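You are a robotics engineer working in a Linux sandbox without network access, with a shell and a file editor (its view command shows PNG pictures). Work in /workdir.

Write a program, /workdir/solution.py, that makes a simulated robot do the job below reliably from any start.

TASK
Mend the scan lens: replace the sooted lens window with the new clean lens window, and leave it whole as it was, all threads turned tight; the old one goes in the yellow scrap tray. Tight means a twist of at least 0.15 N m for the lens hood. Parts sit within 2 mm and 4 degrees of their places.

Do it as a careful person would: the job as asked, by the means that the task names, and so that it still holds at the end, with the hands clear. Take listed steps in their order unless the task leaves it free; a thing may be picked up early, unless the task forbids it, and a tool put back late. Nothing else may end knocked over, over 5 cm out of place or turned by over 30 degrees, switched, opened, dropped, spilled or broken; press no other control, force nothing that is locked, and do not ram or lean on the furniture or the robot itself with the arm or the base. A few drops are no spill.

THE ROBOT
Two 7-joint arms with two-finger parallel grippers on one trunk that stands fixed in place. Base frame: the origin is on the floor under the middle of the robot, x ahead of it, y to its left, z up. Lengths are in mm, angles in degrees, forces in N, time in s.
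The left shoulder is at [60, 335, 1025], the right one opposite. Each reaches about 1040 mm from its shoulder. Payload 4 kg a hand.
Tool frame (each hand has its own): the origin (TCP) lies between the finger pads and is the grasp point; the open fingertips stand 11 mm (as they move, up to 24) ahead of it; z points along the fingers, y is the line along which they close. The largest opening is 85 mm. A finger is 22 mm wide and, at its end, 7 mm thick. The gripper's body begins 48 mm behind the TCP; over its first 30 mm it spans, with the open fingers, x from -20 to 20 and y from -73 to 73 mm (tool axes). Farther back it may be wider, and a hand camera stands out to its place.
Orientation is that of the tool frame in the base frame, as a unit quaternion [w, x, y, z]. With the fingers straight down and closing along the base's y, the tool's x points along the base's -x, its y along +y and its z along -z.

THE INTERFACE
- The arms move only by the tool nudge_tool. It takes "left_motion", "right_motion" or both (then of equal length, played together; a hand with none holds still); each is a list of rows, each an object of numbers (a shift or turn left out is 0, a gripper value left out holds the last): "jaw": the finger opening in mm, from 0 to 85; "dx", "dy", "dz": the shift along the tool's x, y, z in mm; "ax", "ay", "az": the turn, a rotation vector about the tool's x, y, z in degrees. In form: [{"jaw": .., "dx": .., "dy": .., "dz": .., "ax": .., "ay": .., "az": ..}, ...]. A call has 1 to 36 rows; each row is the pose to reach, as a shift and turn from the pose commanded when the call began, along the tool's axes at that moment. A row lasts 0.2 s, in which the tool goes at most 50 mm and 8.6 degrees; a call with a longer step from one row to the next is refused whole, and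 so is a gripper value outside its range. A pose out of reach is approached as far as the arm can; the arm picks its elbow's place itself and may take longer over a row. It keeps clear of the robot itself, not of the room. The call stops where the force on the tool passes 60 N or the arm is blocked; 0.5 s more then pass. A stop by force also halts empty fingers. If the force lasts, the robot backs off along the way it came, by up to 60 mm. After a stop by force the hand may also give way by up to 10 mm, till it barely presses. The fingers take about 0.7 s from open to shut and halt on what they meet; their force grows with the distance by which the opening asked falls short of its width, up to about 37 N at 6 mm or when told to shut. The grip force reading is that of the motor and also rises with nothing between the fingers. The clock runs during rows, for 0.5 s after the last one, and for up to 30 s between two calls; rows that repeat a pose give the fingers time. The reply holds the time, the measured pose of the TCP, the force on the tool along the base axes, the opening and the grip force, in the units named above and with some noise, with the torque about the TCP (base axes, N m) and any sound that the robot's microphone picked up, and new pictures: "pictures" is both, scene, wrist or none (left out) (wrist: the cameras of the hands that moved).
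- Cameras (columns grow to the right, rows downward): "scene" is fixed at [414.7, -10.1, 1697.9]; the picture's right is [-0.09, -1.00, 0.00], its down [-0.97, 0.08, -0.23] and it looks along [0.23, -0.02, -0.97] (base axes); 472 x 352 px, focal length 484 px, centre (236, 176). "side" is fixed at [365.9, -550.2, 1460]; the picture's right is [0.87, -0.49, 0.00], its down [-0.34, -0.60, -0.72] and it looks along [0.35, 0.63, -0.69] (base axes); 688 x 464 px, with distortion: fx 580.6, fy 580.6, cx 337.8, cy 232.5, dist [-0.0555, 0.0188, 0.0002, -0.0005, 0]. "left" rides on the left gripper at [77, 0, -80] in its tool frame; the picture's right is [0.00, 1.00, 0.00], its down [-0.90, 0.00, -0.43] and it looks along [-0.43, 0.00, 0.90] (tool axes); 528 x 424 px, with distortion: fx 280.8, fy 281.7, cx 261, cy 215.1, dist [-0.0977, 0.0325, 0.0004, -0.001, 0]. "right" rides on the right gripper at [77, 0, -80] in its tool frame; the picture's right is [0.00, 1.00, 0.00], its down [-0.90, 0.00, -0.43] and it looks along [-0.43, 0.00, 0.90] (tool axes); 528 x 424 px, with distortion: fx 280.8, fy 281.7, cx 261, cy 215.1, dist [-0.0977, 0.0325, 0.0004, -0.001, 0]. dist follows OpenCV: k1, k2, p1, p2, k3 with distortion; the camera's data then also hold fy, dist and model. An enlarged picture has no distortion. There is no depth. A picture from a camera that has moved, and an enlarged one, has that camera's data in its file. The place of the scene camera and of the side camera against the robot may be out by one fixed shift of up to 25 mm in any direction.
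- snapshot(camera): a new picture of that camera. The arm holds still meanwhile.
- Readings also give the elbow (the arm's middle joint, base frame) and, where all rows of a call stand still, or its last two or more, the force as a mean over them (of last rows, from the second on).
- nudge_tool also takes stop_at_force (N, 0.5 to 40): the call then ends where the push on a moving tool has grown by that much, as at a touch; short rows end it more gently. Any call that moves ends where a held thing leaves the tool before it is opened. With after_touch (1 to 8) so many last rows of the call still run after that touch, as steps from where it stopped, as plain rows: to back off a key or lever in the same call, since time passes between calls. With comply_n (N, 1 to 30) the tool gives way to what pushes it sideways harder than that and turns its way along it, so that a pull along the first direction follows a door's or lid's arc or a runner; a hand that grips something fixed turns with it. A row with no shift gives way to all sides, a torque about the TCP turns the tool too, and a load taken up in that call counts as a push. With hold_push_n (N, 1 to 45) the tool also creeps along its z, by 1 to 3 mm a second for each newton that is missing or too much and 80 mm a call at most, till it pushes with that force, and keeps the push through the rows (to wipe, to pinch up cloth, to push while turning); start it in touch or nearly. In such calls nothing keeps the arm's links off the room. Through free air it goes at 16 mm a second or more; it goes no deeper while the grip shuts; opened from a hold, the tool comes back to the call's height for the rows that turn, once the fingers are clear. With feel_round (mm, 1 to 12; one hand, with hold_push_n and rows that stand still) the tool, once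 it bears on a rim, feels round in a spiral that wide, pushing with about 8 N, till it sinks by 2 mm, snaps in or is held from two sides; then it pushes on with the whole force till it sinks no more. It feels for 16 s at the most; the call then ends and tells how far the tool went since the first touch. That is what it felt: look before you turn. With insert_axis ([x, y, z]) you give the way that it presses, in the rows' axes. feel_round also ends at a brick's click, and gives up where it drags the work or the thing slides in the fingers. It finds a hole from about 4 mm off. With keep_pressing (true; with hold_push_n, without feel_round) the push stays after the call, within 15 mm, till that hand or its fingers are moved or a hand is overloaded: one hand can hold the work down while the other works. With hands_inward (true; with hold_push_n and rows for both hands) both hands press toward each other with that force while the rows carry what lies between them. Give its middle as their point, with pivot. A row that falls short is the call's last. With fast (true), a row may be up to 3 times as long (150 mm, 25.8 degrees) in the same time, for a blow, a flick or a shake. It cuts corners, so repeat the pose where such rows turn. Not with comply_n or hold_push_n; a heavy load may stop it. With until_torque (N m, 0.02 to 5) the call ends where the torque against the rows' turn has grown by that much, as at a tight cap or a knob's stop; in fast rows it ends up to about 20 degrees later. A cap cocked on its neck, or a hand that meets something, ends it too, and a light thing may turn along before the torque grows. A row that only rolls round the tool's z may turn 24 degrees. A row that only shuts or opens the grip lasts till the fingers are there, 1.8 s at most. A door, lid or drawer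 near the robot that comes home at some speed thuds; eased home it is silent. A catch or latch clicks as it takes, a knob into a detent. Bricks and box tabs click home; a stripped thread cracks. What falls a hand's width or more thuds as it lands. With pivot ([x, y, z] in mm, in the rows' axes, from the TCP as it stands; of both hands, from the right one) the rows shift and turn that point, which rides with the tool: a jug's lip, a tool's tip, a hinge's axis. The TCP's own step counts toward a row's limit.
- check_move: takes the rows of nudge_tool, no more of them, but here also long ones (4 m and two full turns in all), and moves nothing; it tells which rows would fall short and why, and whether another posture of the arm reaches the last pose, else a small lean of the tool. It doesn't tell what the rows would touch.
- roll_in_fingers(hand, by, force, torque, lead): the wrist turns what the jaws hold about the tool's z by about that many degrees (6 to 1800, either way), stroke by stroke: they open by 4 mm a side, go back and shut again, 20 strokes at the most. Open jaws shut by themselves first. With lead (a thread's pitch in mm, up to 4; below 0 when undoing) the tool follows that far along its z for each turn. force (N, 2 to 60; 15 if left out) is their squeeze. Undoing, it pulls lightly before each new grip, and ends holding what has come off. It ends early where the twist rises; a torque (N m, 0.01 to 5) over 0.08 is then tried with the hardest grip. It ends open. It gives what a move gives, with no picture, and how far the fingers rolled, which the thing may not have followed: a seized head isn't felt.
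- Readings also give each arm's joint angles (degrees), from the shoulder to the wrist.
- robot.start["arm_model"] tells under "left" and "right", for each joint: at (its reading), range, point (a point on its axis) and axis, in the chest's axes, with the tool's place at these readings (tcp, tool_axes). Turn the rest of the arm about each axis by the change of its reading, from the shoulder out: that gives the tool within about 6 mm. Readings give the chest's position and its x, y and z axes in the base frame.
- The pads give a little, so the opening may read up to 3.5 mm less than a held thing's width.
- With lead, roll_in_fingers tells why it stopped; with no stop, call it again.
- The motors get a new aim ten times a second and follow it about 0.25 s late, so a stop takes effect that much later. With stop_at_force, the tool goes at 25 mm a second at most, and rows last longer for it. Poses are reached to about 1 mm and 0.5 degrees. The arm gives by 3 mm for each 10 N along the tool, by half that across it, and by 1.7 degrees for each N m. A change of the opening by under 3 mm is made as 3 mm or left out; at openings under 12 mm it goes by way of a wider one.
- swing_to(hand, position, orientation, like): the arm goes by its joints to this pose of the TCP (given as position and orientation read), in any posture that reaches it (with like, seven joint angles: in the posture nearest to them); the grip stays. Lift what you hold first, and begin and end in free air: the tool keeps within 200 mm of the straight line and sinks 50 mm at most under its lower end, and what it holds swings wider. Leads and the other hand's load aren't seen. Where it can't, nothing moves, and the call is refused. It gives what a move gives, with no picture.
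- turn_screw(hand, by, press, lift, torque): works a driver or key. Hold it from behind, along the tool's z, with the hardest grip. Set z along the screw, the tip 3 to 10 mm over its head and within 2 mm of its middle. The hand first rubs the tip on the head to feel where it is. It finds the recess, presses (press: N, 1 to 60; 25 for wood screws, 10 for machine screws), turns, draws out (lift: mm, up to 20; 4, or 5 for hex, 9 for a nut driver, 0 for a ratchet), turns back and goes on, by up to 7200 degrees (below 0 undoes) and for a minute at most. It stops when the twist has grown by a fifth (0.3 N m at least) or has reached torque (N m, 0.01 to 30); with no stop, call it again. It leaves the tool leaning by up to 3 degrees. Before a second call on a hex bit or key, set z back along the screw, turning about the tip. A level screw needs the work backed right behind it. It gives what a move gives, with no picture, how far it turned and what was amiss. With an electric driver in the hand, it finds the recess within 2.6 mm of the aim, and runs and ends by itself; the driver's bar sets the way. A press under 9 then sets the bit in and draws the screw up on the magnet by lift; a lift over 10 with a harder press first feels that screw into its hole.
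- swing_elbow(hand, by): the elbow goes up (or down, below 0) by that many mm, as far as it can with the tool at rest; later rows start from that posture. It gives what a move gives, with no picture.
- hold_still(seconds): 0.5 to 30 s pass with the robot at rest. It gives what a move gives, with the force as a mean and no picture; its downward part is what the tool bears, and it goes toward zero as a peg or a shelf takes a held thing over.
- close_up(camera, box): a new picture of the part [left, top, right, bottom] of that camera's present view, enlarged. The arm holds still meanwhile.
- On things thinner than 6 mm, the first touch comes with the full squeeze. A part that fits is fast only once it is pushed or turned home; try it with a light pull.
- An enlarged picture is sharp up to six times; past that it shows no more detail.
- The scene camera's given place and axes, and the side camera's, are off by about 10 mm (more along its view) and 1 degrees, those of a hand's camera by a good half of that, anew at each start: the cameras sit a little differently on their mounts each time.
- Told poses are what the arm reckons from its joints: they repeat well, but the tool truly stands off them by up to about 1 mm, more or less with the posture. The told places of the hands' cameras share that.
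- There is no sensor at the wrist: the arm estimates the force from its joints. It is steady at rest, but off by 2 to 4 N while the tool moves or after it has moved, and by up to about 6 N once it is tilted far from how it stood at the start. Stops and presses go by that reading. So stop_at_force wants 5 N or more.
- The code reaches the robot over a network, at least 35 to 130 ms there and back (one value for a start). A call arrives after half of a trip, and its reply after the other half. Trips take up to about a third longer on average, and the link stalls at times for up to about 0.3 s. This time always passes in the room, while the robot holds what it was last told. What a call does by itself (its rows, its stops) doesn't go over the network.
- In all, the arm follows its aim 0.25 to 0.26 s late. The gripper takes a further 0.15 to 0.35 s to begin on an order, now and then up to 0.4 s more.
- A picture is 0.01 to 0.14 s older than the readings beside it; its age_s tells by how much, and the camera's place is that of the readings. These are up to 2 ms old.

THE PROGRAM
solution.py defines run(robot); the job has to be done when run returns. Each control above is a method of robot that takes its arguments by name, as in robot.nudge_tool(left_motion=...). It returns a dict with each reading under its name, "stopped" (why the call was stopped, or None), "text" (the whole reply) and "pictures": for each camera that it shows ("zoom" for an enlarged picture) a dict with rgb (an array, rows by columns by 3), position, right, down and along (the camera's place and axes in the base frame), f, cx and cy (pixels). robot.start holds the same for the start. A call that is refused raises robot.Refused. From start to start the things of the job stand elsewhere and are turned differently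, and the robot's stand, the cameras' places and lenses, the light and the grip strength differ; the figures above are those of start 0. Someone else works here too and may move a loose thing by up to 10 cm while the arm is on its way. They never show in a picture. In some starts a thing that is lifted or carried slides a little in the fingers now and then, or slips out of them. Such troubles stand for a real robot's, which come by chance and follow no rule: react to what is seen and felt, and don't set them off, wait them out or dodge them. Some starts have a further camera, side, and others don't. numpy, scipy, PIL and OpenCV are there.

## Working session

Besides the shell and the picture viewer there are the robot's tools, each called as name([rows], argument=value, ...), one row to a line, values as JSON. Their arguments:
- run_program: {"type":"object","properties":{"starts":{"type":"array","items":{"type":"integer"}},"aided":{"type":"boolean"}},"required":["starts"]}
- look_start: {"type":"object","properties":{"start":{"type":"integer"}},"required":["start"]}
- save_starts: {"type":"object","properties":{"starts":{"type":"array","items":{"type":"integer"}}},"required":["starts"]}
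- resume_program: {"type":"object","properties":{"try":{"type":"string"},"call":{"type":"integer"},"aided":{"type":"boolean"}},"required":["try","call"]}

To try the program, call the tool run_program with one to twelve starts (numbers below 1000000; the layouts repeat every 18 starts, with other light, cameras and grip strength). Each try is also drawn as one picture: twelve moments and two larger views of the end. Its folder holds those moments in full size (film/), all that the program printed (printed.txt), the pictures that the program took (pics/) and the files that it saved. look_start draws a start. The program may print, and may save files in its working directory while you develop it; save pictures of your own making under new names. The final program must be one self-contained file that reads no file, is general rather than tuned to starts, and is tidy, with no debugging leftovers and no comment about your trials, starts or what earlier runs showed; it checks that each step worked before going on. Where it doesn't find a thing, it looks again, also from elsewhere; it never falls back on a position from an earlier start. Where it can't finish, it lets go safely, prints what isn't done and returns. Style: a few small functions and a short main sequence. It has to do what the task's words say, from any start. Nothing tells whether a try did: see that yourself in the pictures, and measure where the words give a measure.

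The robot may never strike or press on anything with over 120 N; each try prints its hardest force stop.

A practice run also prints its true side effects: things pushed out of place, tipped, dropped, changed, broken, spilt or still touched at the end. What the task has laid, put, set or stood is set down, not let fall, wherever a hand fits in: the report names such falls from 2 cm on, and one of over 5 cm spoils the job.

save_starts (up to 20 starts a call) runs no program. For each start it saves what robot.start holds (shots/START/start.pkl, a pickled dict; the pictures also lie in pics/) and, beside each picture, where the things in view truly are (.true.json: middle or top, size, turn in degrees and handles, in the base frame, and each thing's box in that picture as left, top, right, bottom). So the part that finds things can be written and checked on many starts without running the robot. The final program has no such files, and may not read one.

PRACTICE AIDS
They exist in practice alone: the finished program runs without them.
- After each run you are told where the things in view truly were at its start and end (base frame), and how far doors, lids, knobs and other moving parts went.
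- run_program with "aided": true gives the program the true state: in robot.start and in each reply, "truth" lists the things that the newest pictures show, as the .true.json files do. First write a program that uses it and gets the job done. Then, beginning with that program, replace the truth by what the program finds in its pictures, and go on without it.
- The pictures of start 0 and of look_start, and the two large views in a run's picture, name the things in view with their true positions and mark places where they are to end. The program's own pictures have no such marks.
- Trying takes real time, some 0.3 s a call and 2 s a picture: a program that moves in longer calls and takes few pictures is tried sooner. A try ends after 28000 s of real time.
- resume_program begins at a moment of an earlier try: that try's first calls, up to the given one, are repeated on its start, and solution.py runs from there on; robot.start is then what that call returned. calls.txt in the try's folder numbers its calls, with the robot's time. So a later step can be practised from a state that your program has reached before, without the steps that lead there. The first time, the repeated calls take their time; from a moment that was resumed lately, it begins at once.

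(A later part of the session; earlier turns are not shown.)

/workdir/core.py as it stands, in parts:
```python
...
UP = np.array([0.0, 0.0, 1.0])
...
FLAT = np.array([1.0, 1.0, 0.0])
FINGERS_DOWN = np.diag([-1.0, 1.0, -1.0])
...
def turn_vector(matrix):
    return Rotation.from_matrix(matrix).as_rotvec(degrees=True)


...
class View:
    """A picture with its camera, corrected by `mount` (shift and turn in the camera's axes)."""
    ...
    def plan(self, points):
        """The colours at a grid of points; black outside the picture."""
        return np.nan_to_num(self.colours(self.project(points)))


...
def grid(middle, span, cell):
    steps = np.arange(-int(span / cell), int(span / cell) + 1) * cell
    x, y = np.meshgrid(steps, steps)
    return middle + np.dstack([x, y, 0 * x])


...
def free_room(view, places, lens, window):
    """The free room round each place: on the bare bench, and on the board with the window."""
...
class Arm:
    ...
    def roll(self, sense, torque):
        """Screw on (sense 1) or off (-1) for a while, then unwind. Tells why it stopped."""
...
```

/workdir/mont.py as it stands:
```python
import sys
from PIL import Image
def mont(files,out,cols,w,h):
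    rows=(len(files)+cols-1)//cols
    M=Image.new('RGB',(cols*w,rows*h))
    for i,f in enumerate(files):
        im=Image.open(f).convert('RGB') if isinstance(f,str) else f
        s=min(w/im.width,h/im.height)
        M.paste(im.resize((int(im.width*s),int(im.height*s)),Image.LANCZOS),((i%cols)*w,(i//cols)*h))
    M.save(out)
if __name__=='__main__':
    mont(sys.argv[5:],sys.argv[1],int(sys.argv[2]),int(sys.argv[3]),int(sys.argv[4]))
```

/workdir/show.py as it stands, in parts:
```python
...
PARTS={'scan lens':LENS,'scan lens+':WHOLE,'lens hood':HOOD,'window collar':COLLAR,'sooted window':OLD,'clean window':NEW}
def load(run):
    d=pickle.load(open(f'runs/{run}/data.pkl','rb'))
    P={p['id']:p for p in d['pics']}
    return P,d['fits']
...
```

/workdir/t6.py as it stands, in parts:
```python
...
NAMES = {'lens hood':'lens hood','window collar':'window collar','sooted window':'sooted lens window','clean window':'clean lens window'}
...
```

```bash
cd /workdir && cat > t7.py <<'EOF'
from show import *
import glob
from t6 import NAMES
X=[]
for r in sorted(glob.glob('runs/013*/data.pkl')):
    P,F=load(r.split('/')[1]); last={f['pic']:f for f in F}; s={}
    for f in last.values():
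        if f['stack'][-1]!='carry': continue
        p=P[f['pic']]; R=Rotation.from_quat(np.roll(p['tq'],-1)).as_matrix()@FINGERS_DOWN
        t=[t for t in p['truth'] if t['name']==NAMES[f['part']]][0]
        d=(np.array(t['centre'])-p['tp'])@R
        s.setdefault(p['cam'],[]).append(np.r_[f['res'][0][:2],d[:2]])
        if np.linalg.norm(f['res'][1])>2 or abs(f['res'][0][2]+PARTS[f['part']].grip)>2.5: print('    odd',r.split('/')[1],f['pic'],f['part'],f['res'][0],f['res'][1],'true',d,t['tilt'])
    for c,v in s.items(): v=np.array(v); print(r.split('/')[1],c,len(v),'seen x,y',v[:,:2].mean(0),'sd y %.2f'%v[:,1].std(),'true x,y',v[:,2:].mean(0))
EOF
python3 t7.py; grep -h "roll_" runs/013_start{0,2,4,6,7,9,16}/log.txt | sed 's/  */ /g; s/.force.: 25, //; s/the twist at the wrist rose to the//' | cut -c1-200 | awk '{print $7,$12,$13,$14,$(NF-9),$(NF-8),$(NF-7),$(NF-6),$(NF-5),$(NF-4),$(NF-3),$(NF-2),$(NF-1),$NF}'
```

```text
    odd 013_start0 79 lens hood [  1.15   1.52 -30.95] [ 0.49 -0.54  0.  ] true [  2.21   0.79 -19.1 ] 1
013_start0 left 6 seen x,y [-0.09  1.28] sd y 0.20 true x,y [-0.03  0.75]
013_start0 right 1 seen x,y [ 0.11 -0.44] sd y 0.00 true x,y [-0.89 -0.3 ]
013_start16 left 6 seen x,y [-0.1 -0.5] sd y 0.18 true x,y [-0.86 -0.25]
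013_start16 right 1 seen x,y [-0.42 -0.42] sd y 0.00 true x,y [-0.32 -0.54]
    odd 013_start2 168 lens hood [ -3.08   1.   -33.45] [-0.22  0.72  0.  ] true [ -2.62  -0.32 -21.41] 0
013_start2 left 5 seen x,y [-0.3   1.06] sd y 0.25 true x,y [-1.09 -0.11]
013_start2 right 1 seen x,y [0.08 0.16] sd y 0.00 true x,y [-0.57  0.13]
    odd 013_start3 152 window collar [ -0.71  -0.58 -26.42] [-2.68 -0.13  0.  ] true [ -0.89   0.01 -18.2 ] 3
013_start3 right 5 seen x,y [-0.21 -0.19] sd y 0.22 true x,y [-0.27  0.27]
013_start3 left 1 seen x,y [-0.82 -1.15] sd y 0.00 true x,y [-1.22  0.23]
    odd 013_start4 76 lens hood [  0.28  -1.07 -33.28] [-0.58 -1.18  0.  ] true [  0.76  -0.47 -20.3 ] 0
    odd 013_start4 108 sooted window [ -2.55  -0.8  -31.34] [-0.71  4.1   0.  ] true [ -1.5   -0.18 -24.3 ] 4
013_start4 left 6 seen x,y [ 0.05 -0.82] sd y 0.15 true x,y [ 0.15 -0.06]
013_start4 right 1 seen x,y [ 0.84 -0.06] sd y 0.00 true x,y [ 1.59 -0.21]
    odd 013_start6 74 lens hood [  0.31   1.33 -30.44] [ 0.52 -0.44  0.  ] true [  0.35  -0.52 -17.6 ] 1
013_start6 left 5 seen x,y [0.27 1.15] sd y 0.17 true x,y [-0.71 -0.58]
013_start6 right 1 seen x,y [-1.09  0.07] sd y 0.00 true x,y [-2.33 -0.41]
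    odd 013_start7 149 clean window [  0.87  -1.3  -36.54] [0.18 3.52 0.  ] true [ -0.92   0.35 -23.  ] 0
    odd 013_start7 191 clean window [ -3.85   0.21 -25.73] [-1.11 -1.45  0.  ] true [ -4.73  -0.33 -19.4 ] 2
    odd 013_start7 200 clean window [ -3.84  -0.3  -25.68] [-1.17 -1.33  0.  ] true [ -5.32  -0.1  -19.1 ] 2
013_start7 left 7 seen x,y [-1.3   0.24] sd y 0.26 true x,y [-2.18 -0.01]
013_start7 right 2 seen x,y [-0.04 -1.18] sd y 0.12 true x,y [-1.32  0.39]
    odd 013_start8 77 lens hood [  0.35   0.24 -29.89] [-0.09 -1.49  0.  ] true [  0.29   0.37 -17.6 ] 1
    odd 013_start8 265 lens hood [  1.06   0.53 -29.53] [ 0.5  -0.53  0.  ] true [  0.82   0.5  -16.8 ] 0
013_start8 right 5 seen x,y [0.1  0.28] sd y 0.22 true x,y [-0.06  0.15]
013_start8 left 3 seen x,y [-0.03 -0.44] sd y 0.15 true x,y [ 0.83 -0.39]
013_start9 left 5 seen x,y [-0.12  0.05] sd y 0.23 true x,y [ 0.43 -0.26]
013_start9 right 1 seen x,y [0.31 0.52] sd y 0.00 true x,y [ 1.09 -0.9 ]
-1800, [658.2, 22.7, 823.1] 0.0, 0.7] j 46.0 -158.7 fingers rolled: -840.0 strokes: 5
-1800, [658.0, 22.7, 824.9] -5.2 fingers rolled: -308.0 strokes: 4 stopped: torque asked for
-1800, [657.6, 23.0, 826.8] -2.7 fingers rolled: -301.0 strokes: 4 stopped: torque asked for
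1800, [658.8, 22.4, 824.2] -1.1, 0.2] j 44.7 157.9 fingers rolled: 760.0 strokes: 5
1800, [657.9, 22.6, 825.4] 83.7 fingers rolled: 361.0 strokes: 4 stopped: torque asked for
-1800, [626.0, 21.5, 821.9] 1.4, -0.1] j 57.8 -159.4 fingers rolled: -840.0 strokes: 5
-1800, [625.7, 21.6, 823.8] -13.1 fingers rolled: -307.0 strokes: 4 stopped: torque asked for
1800, [626.4, 21.2, 820.0] 1.0, 0.4] j 54.7 162.6 fingers rolled: 770.0 strokes: 5
1800, [625.9, 21.5, 819.5] 69.3 fingers rolled: 346.0 strokes: 4 stopped: torque asked for
-1800, [655.3, 85.3, 821.6] -1.9, -1.5] j 56.1 -163.6 fingers rolled: -850.0 strokes: 5
-1800, [654.8, 85.5, 822.6] -16.1 fingers rolled: -317.0 strokes: 4 stopped: torque asked for
-1800, [654.4, 85.3, 822.5] 105.6 fingers rolled: -2.0 strokes: 2 stopped: torque asked for
1800, [654.3, 85.3, 820.7] -2.4, -0.9] j 55.1 162.8 fingers rolled: 770.0 strokes: 5
1800, [654.0, 84.9, 820.0] 73.2 fingers rolled: 346.0 strokes: 4 stopped: torque asked for
-1800, [617.5, 45.9, 823.0] -0.2, -1.1] j 62.7 -162.2 fingers rolled: -850.0 strokes: 5
-1800, [617.1, 45.9, 825.6] -14.2 fingers rolled: -317.0 strokes: 4 stopped: torque asked for
1800, [617.5, 45.9, 820.6] 0.6, -1.0] j 60.7 159.8 fingers rolled: 770.0 strokes: 5
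1800, [618.0, 45.8, 820.5] 69.0 fingers rolled: 346.0 strokes: 4 stopped: torque asked for
-1800, [642.0, 41.0, 821.9] 0.0, -1.4] j 54.6 -161.0 fingers rolled: -840.0 strokes: 5
-1800, [642.5, 41.0, 823.2] -9.6 fingers rolled: -307.0 strokes: 4 stopped: torque asked for
1800, [641.3, 41.3, 822.0] 0.0, -0.1] j 53.0 163.4 fingers rolled: 770.0 strokes: 5
1800, [641.0, 41.8, 820.8] 69.2 fingers rolled: 346.0 strokes: 4 stopped: torque asked for
-1800, [648.9, 33.9, 821.6] 1.0, -2.4] j 50.5 -152.2 fingers rolled: -830.0 strokes: 5
-1800, [648.9, 33.4, 822.9] -7.2 fingers rolled: -307.0 strokes: 4 stopped: torque asked for
1800, [648.5, 33.3, 821.3] -1.5, -2.3] j 50.2 164.4 fingers rolled: 770.0 strokes: 5
1800, [647.8, 33.5, 821.1] 78.2 fingers rolled: 347.0 strokes: 4 stopped: torque asked for
-1800, [738.3, 114.3, 823.4] 0.6, 2.7] j 22.1 -156.3 fingers rolled: -830.0 strokes: 5
-1800, [737.5, 114.6, 829.4] rolled: -290.0 strokes: 2 stopped: it has come off its
1800, [738.5, 114.3, 822.5] 1.2, 1.2] j 24.9 156.6 fingers rolled: 750.0 strokes: 5
1800, [738.2, 114.1, 822.1] 92.1 fingers rolled: 352.0 strokes: 4 stopped: torque asked for
```

```bash
cd /workdir && for s in 0 4 6 2 7; do echo == $s; sed -n '/\] unscrew/,/\] park/p' runs/013_start$s/log.txt | sed 's/  */ /g; s/{.*}//; s/the twist at the wrist rose to the//; s/ j [-0-9.]* / j7 /' | grep -v "w 6[5-8].* j7 [-0-9.]*$" | cut -c1-150 | sed -n '3,$p'; done
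```

```text
== 0
[56 136s] TRUE lens hood [659.0, 24.0, 808.0] tilt 0 yaw 27.0
[60 147s] . nudge l [657.9, 22.7, 824.0] z [ 0.1 -0.4] w 53.6 F [1.4, -3.5, 1.0] j7 120.2
[61 149s] . nudge l [657.9, 22.7, 824.0] z [-0. -0.6] w 53.6 F [2.2, -4.4, -5.0] j7 120.3
[62 150s] . nudge l [657.9, 22.7, 824.0] z [ 0.1 -0.4] w 53.6 F [-0.3, -3.5, 2.0] j7 120.2
[63 184s] . roll_ l  [658.0, 22.7, 824.9] z [-0. -0.2] w 66.8 F [0.4, -0.9, 2.1] j7 -5.2 fingers rolled: -308.0 strokes: 4 stopped:  torque asked for
[67 191s] . nudge l [657.9, 22.7, 826.0] z [ 0.1 -0.4] w 53.6 F [2.0, -4.1, 0.9] j7 120.1
[68 193s] . nudge l [657.8, 22.9, 829.5] z [-0. -0.5] w 53.6 F [0.4, -3.9, -0.4] j7 120.2
[68 193s] TRUE lens hood [659.0, 24.0, 813.0] tilt 0 yaw -27.0
[69 194s] . nudge l [658.0, 22.9, 825.7] z [ 0.1 -0.4] w 53.6 F [0.2, -2.1, 2.3] j7 120.1
[69 194s] TRUE lens hood [659.0, 24.0, 809.0] tilt 0 yaw -27.0
[70 227s] . roll_ l  [657.6, 23.0, 826.8] z [-0.1 -0.4] w 68.1 F [-0.5, -1.1, 0.8] j7 -2.7 fingers rolled: -301.0 strokes: 4 stopped:  torque asked fo
[74 234s] . nudge l [657.6, 22.2, 827.3] z [ 0.3 -0.4] w 54.1 F [0.6, -1.4, 1.3] j7 120.0
[75 236s] . nudge l [657.5, 22.7, 830.9] z [ 0.2 -0.5] w 54.1 F [0.1, -3.2, -0.8] j7 120.1
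[75 236s] TRUE lens hood [659.0, 24.0, 812.0] tilt 0 yaw -79.0
[75 236s] park left (left)
== 4
[53 136s] TRUE lens hood [655.0, 85.0, 808.0] tilt 0 yaw 85.0
[57 147s] . nudge l [654.5, 84.7, 821.6] z [-0.1 -0. ] w 54.1 F [-1.1, -0.5, -0.4] j7 114.8
[58 149s] . nudge l [654.5, 84.7, 821.6] z [-0.2 -0.1] w 54.1 F [0.8, 0.1, -12.1] j7 114.9
[59 150s] . nudge l [654.5, 84.7, 821.6] z [-0.2 -0.1] w 54.1 F [-2.2, 1.4, -0.3] j7 114.8
[60 183s] . roll_ l  [654.8, 85.5, 822.6] z [-0.1 -0.3] w 67.2 F [-1.5, -1.6, -0.3] j7 -16.1 fingers rolled: -317.0 strokes: 4 stopped:  torque asked 
[64 190s] . nudge l [654.7, 84.9, 822.5] z [-0.3 -0.1] w 53.8 F [-2.6, -0.7, -1.3] j7 115.5
[65 192s] . nudge l [654.7, 84.9, 822.5] z [-0.4 -0.1] w 53.8 F [-1.2, 0.3, -13.2] j7 115.5
[66 193s] . nudge l [654.7, 84.9, 822.5] z [-0.3 -0.1] w 53.8 F [-4.0, 1.5, -1.9] j7 115.5
[67 204s] . roll_ l  [654.4, 85.3, 822.5] z [-0.3 -0.1] w 67.2 F [-1.1, -1.5, -3.0] j7 105.6 fingers rolled: -2.0 strokes: 2 stopped:  torque asked fo
[71 208s] . nudge l [654.5, 85.2, 823.0] z [-0.3 -0.1] w 54.1 F [0.0, -1.5, 0.5] j7 115.5
[72 210s] . nudge l [654.6, 84.7, 827.5] z [-0.2 -0.1] w 54.1 F [0.1, -0.5, -3.2] j7 115.6
[72 210s] TRUE lens hood [655.0, 85.0, 813.0] tilt 0 yaw 40.0
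[72 210s] park left (left)
== 6
[58 136s] TRUE lens hood [617.0, 45.0, 808.0] tilt 0 yaw 69.0
[62 148s] . nudge l [616.1, 45.4, 824.0] z [ 0.4 -0.3] w 54.0 F [1.7, -4.0, -0.5] j7 112.3
[63 150s] . nudge l [616.0, 45.5, 824.0] z [ 0.4 -0.3] w 54.0 F [4.3, -5.3, -6.5] j7 112.3
[64 151s] . nudge l [616.0, 45.4, 824.0] z [ 0.4 -0.3] w 54.0 F [1.8, -3.6, -0.4] j7 112.3
[65 184s] . roll_ l  [617.1, 45.9, 825.6] z [ 0.1 -0. ] w 68.0 F [0.4, 0.4, -0.8] j7 -14.2 fingers rolled: -317.0 strokes: 4 stopped:  torque asked fo
[69 190s] . nudge l [617.0, 45.8, 826.0] z [ 0.2 -0.3] w 54.0 F [0.0, 0.4, -2.9] j7 113.0
[70 192s] . nudge l [616.9, 46.1, 830.0] z [ 0.2 -0.3] w 54.0 F [1.3, 0.6, -1.2] j7 113.1
[70 192s] TRUE lens hood [617.0, 45.0, 813.0] tilt 0 yaw 20.0
[70 192s] park left (left)
== 2
[58 135s] TRUE lens hood [626.0, 21.0, 808.0] tilt 0 yaw 67.0
[62 146s] . nudge l [625.0, 21.2, 822.6] z [ 0.3 -0.3] w 54.0 F [0.8, -1.1, 0.8] j7 110.9
[63 148s] . nudge l [625.0, 21.2, 822.6] z [ 0.2 -0.2] w 54.0 F [2.0, -2.9, -5.6] j7 110.5
[64 149s] . nudge l [625.0, 21.2, 822.6] z [ 0.2 -0.2] w 54.0 F [-0.1, -1.3, 0.3] j7 110.4
[65 181s] . roll_ l  [625.7, 21.6, 823.8] z [ 0.1 -0.1] w 68.1 F [1.4, 0.8, -0.2] j7 -13.1 fingers rolled: -307.0 strokes: 4 stopped:  torque asked fo
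[69 188s] . nudge l [625.2, 21.3, 824.3] z [ 0.2 -0.4] w 54.0 F [1.2, -0.7, 0.6] j7 112.7
[70 189s] . nudge l [625.3, 21.3, 828.5] z [ 0.2 -0.4] w 54.0 F [0.3, 1.0, 0.7] j7 112.8
[70 189s] TRUE lens hood [626.0, 21.0, 813.0] tilt 0 yaw 8.0
[70 189s] park left (left)
== 7
[56 137s] TRUE lens hood [642.0, 41.0, 808.0] tilt 0 yaw 20.0
[60 148s] . nudge l [641.3, 40.3, 822.4] z [0.2 0. ] w 54.0 F [-1.9, 1.8, -0.6] j7 110.6
[61 150s] . nudge l [641.3, 40.3, 822.4] z [0.1 0. ] w 54.0 F [0.7, -0.4, -12.3] j7 110.6
[62 151s] . nudge l [641.3, 40.3, 822.4] z [0.2 0. ] w 54.0 F [-3.0, 1.5, -1.8] j7 110.6
[63 183s] . roll_ l  [642.5, 41.0, 823.2] z [ 0. -0.] w 68.0 F [-0.3, 0.0, 0.5] j7 -9.6 fingers rolled: -307.0 strokes: 4 stopped:  torque asked for
[67 190s] . nudge l [641.4, 41.6, 823.3] z [0.4 0.1] w 54.0 F [-1.4, 2.5, -0.8] j7 112.5
[68 193s] . nudge l [641.7, 41.1, 828.0] z [ 0.5 -0.1] w 54.0 F [0.0, 0.0, -0.9] j7 112.7
[68 193s] TRUE lens hood [642.0, 41.0, 813.0] tilt 0 yaw -32.0
[68 193s] park left (left)
```

```bash
cd /workdir && cat > t8.py <<'EOF'
from show import *
import glob,sys
def mounts(P,F):
    M={}
    for f in F:
        if f['stack'][-1] in('calibrate','find_lens','carry') or 'carry' in f['stack']: 
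            if 'calibrate' not in f['stack']: continue
        p=P[f['pic']]; A=np.column_stack([p[k] for k in('right','down','along')])
        M[p['cam']]=np.r_[(f['eye']-p['position'])@A,turn_vector(A.T@f['axes'])]
    return M
if __name__=='__main__':
  ims=[]
  for r in sys.argv[1:]:
    P,F=load(r); M=mounts(P,F); T={}
    ps=[p for p in P.values() if p['stack'][-1]=='survey']
    for p in P.values():
        if p['stack'][0]=='survey': T.update({t['name']:np.array(t['centre'])*FLAT for t in p['truth']})
    places=grid(T['scan lens'],330,2); out=[]; plans=[]
    for p in ps:
        p=dict(p,rgb=cv2.imdecode(p['png'],1)); v=View(p,M[p['cam']])
        out.append(free_room(v,places+740*UP,T['scan lens'],T['clean lens window'])); plans.append(v.plan(places+740*UP))
    for pl,o in zip(plans,out):
        room=np.max(o,0); im=pl.astype(np.uint8).copy()
        im[(room>0)&(room<3)]=(0,0,255); im[(room>32)&(room<35)]=(0,200,0)
        ims.append(Image.fromarray(im.transpose(1,0,2)[::-1,::-1].copy()))
  mont(ims,'/tmp/m.png',6,250,250)
EOF
python3 t8.py 013_start{0,2,3,4,6,7,8,9,16}
```

```text
Traceback (most recent call last):
  File "/workdir/t8.py", line 17, in <module>
    if p['stack'][0]=='survey': T.update({t['name']:np.array(t['centre'])*FLAT for t in p['truth']})
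                                                             ~^^^^^^^^^^
KeyError: 'centre'
```

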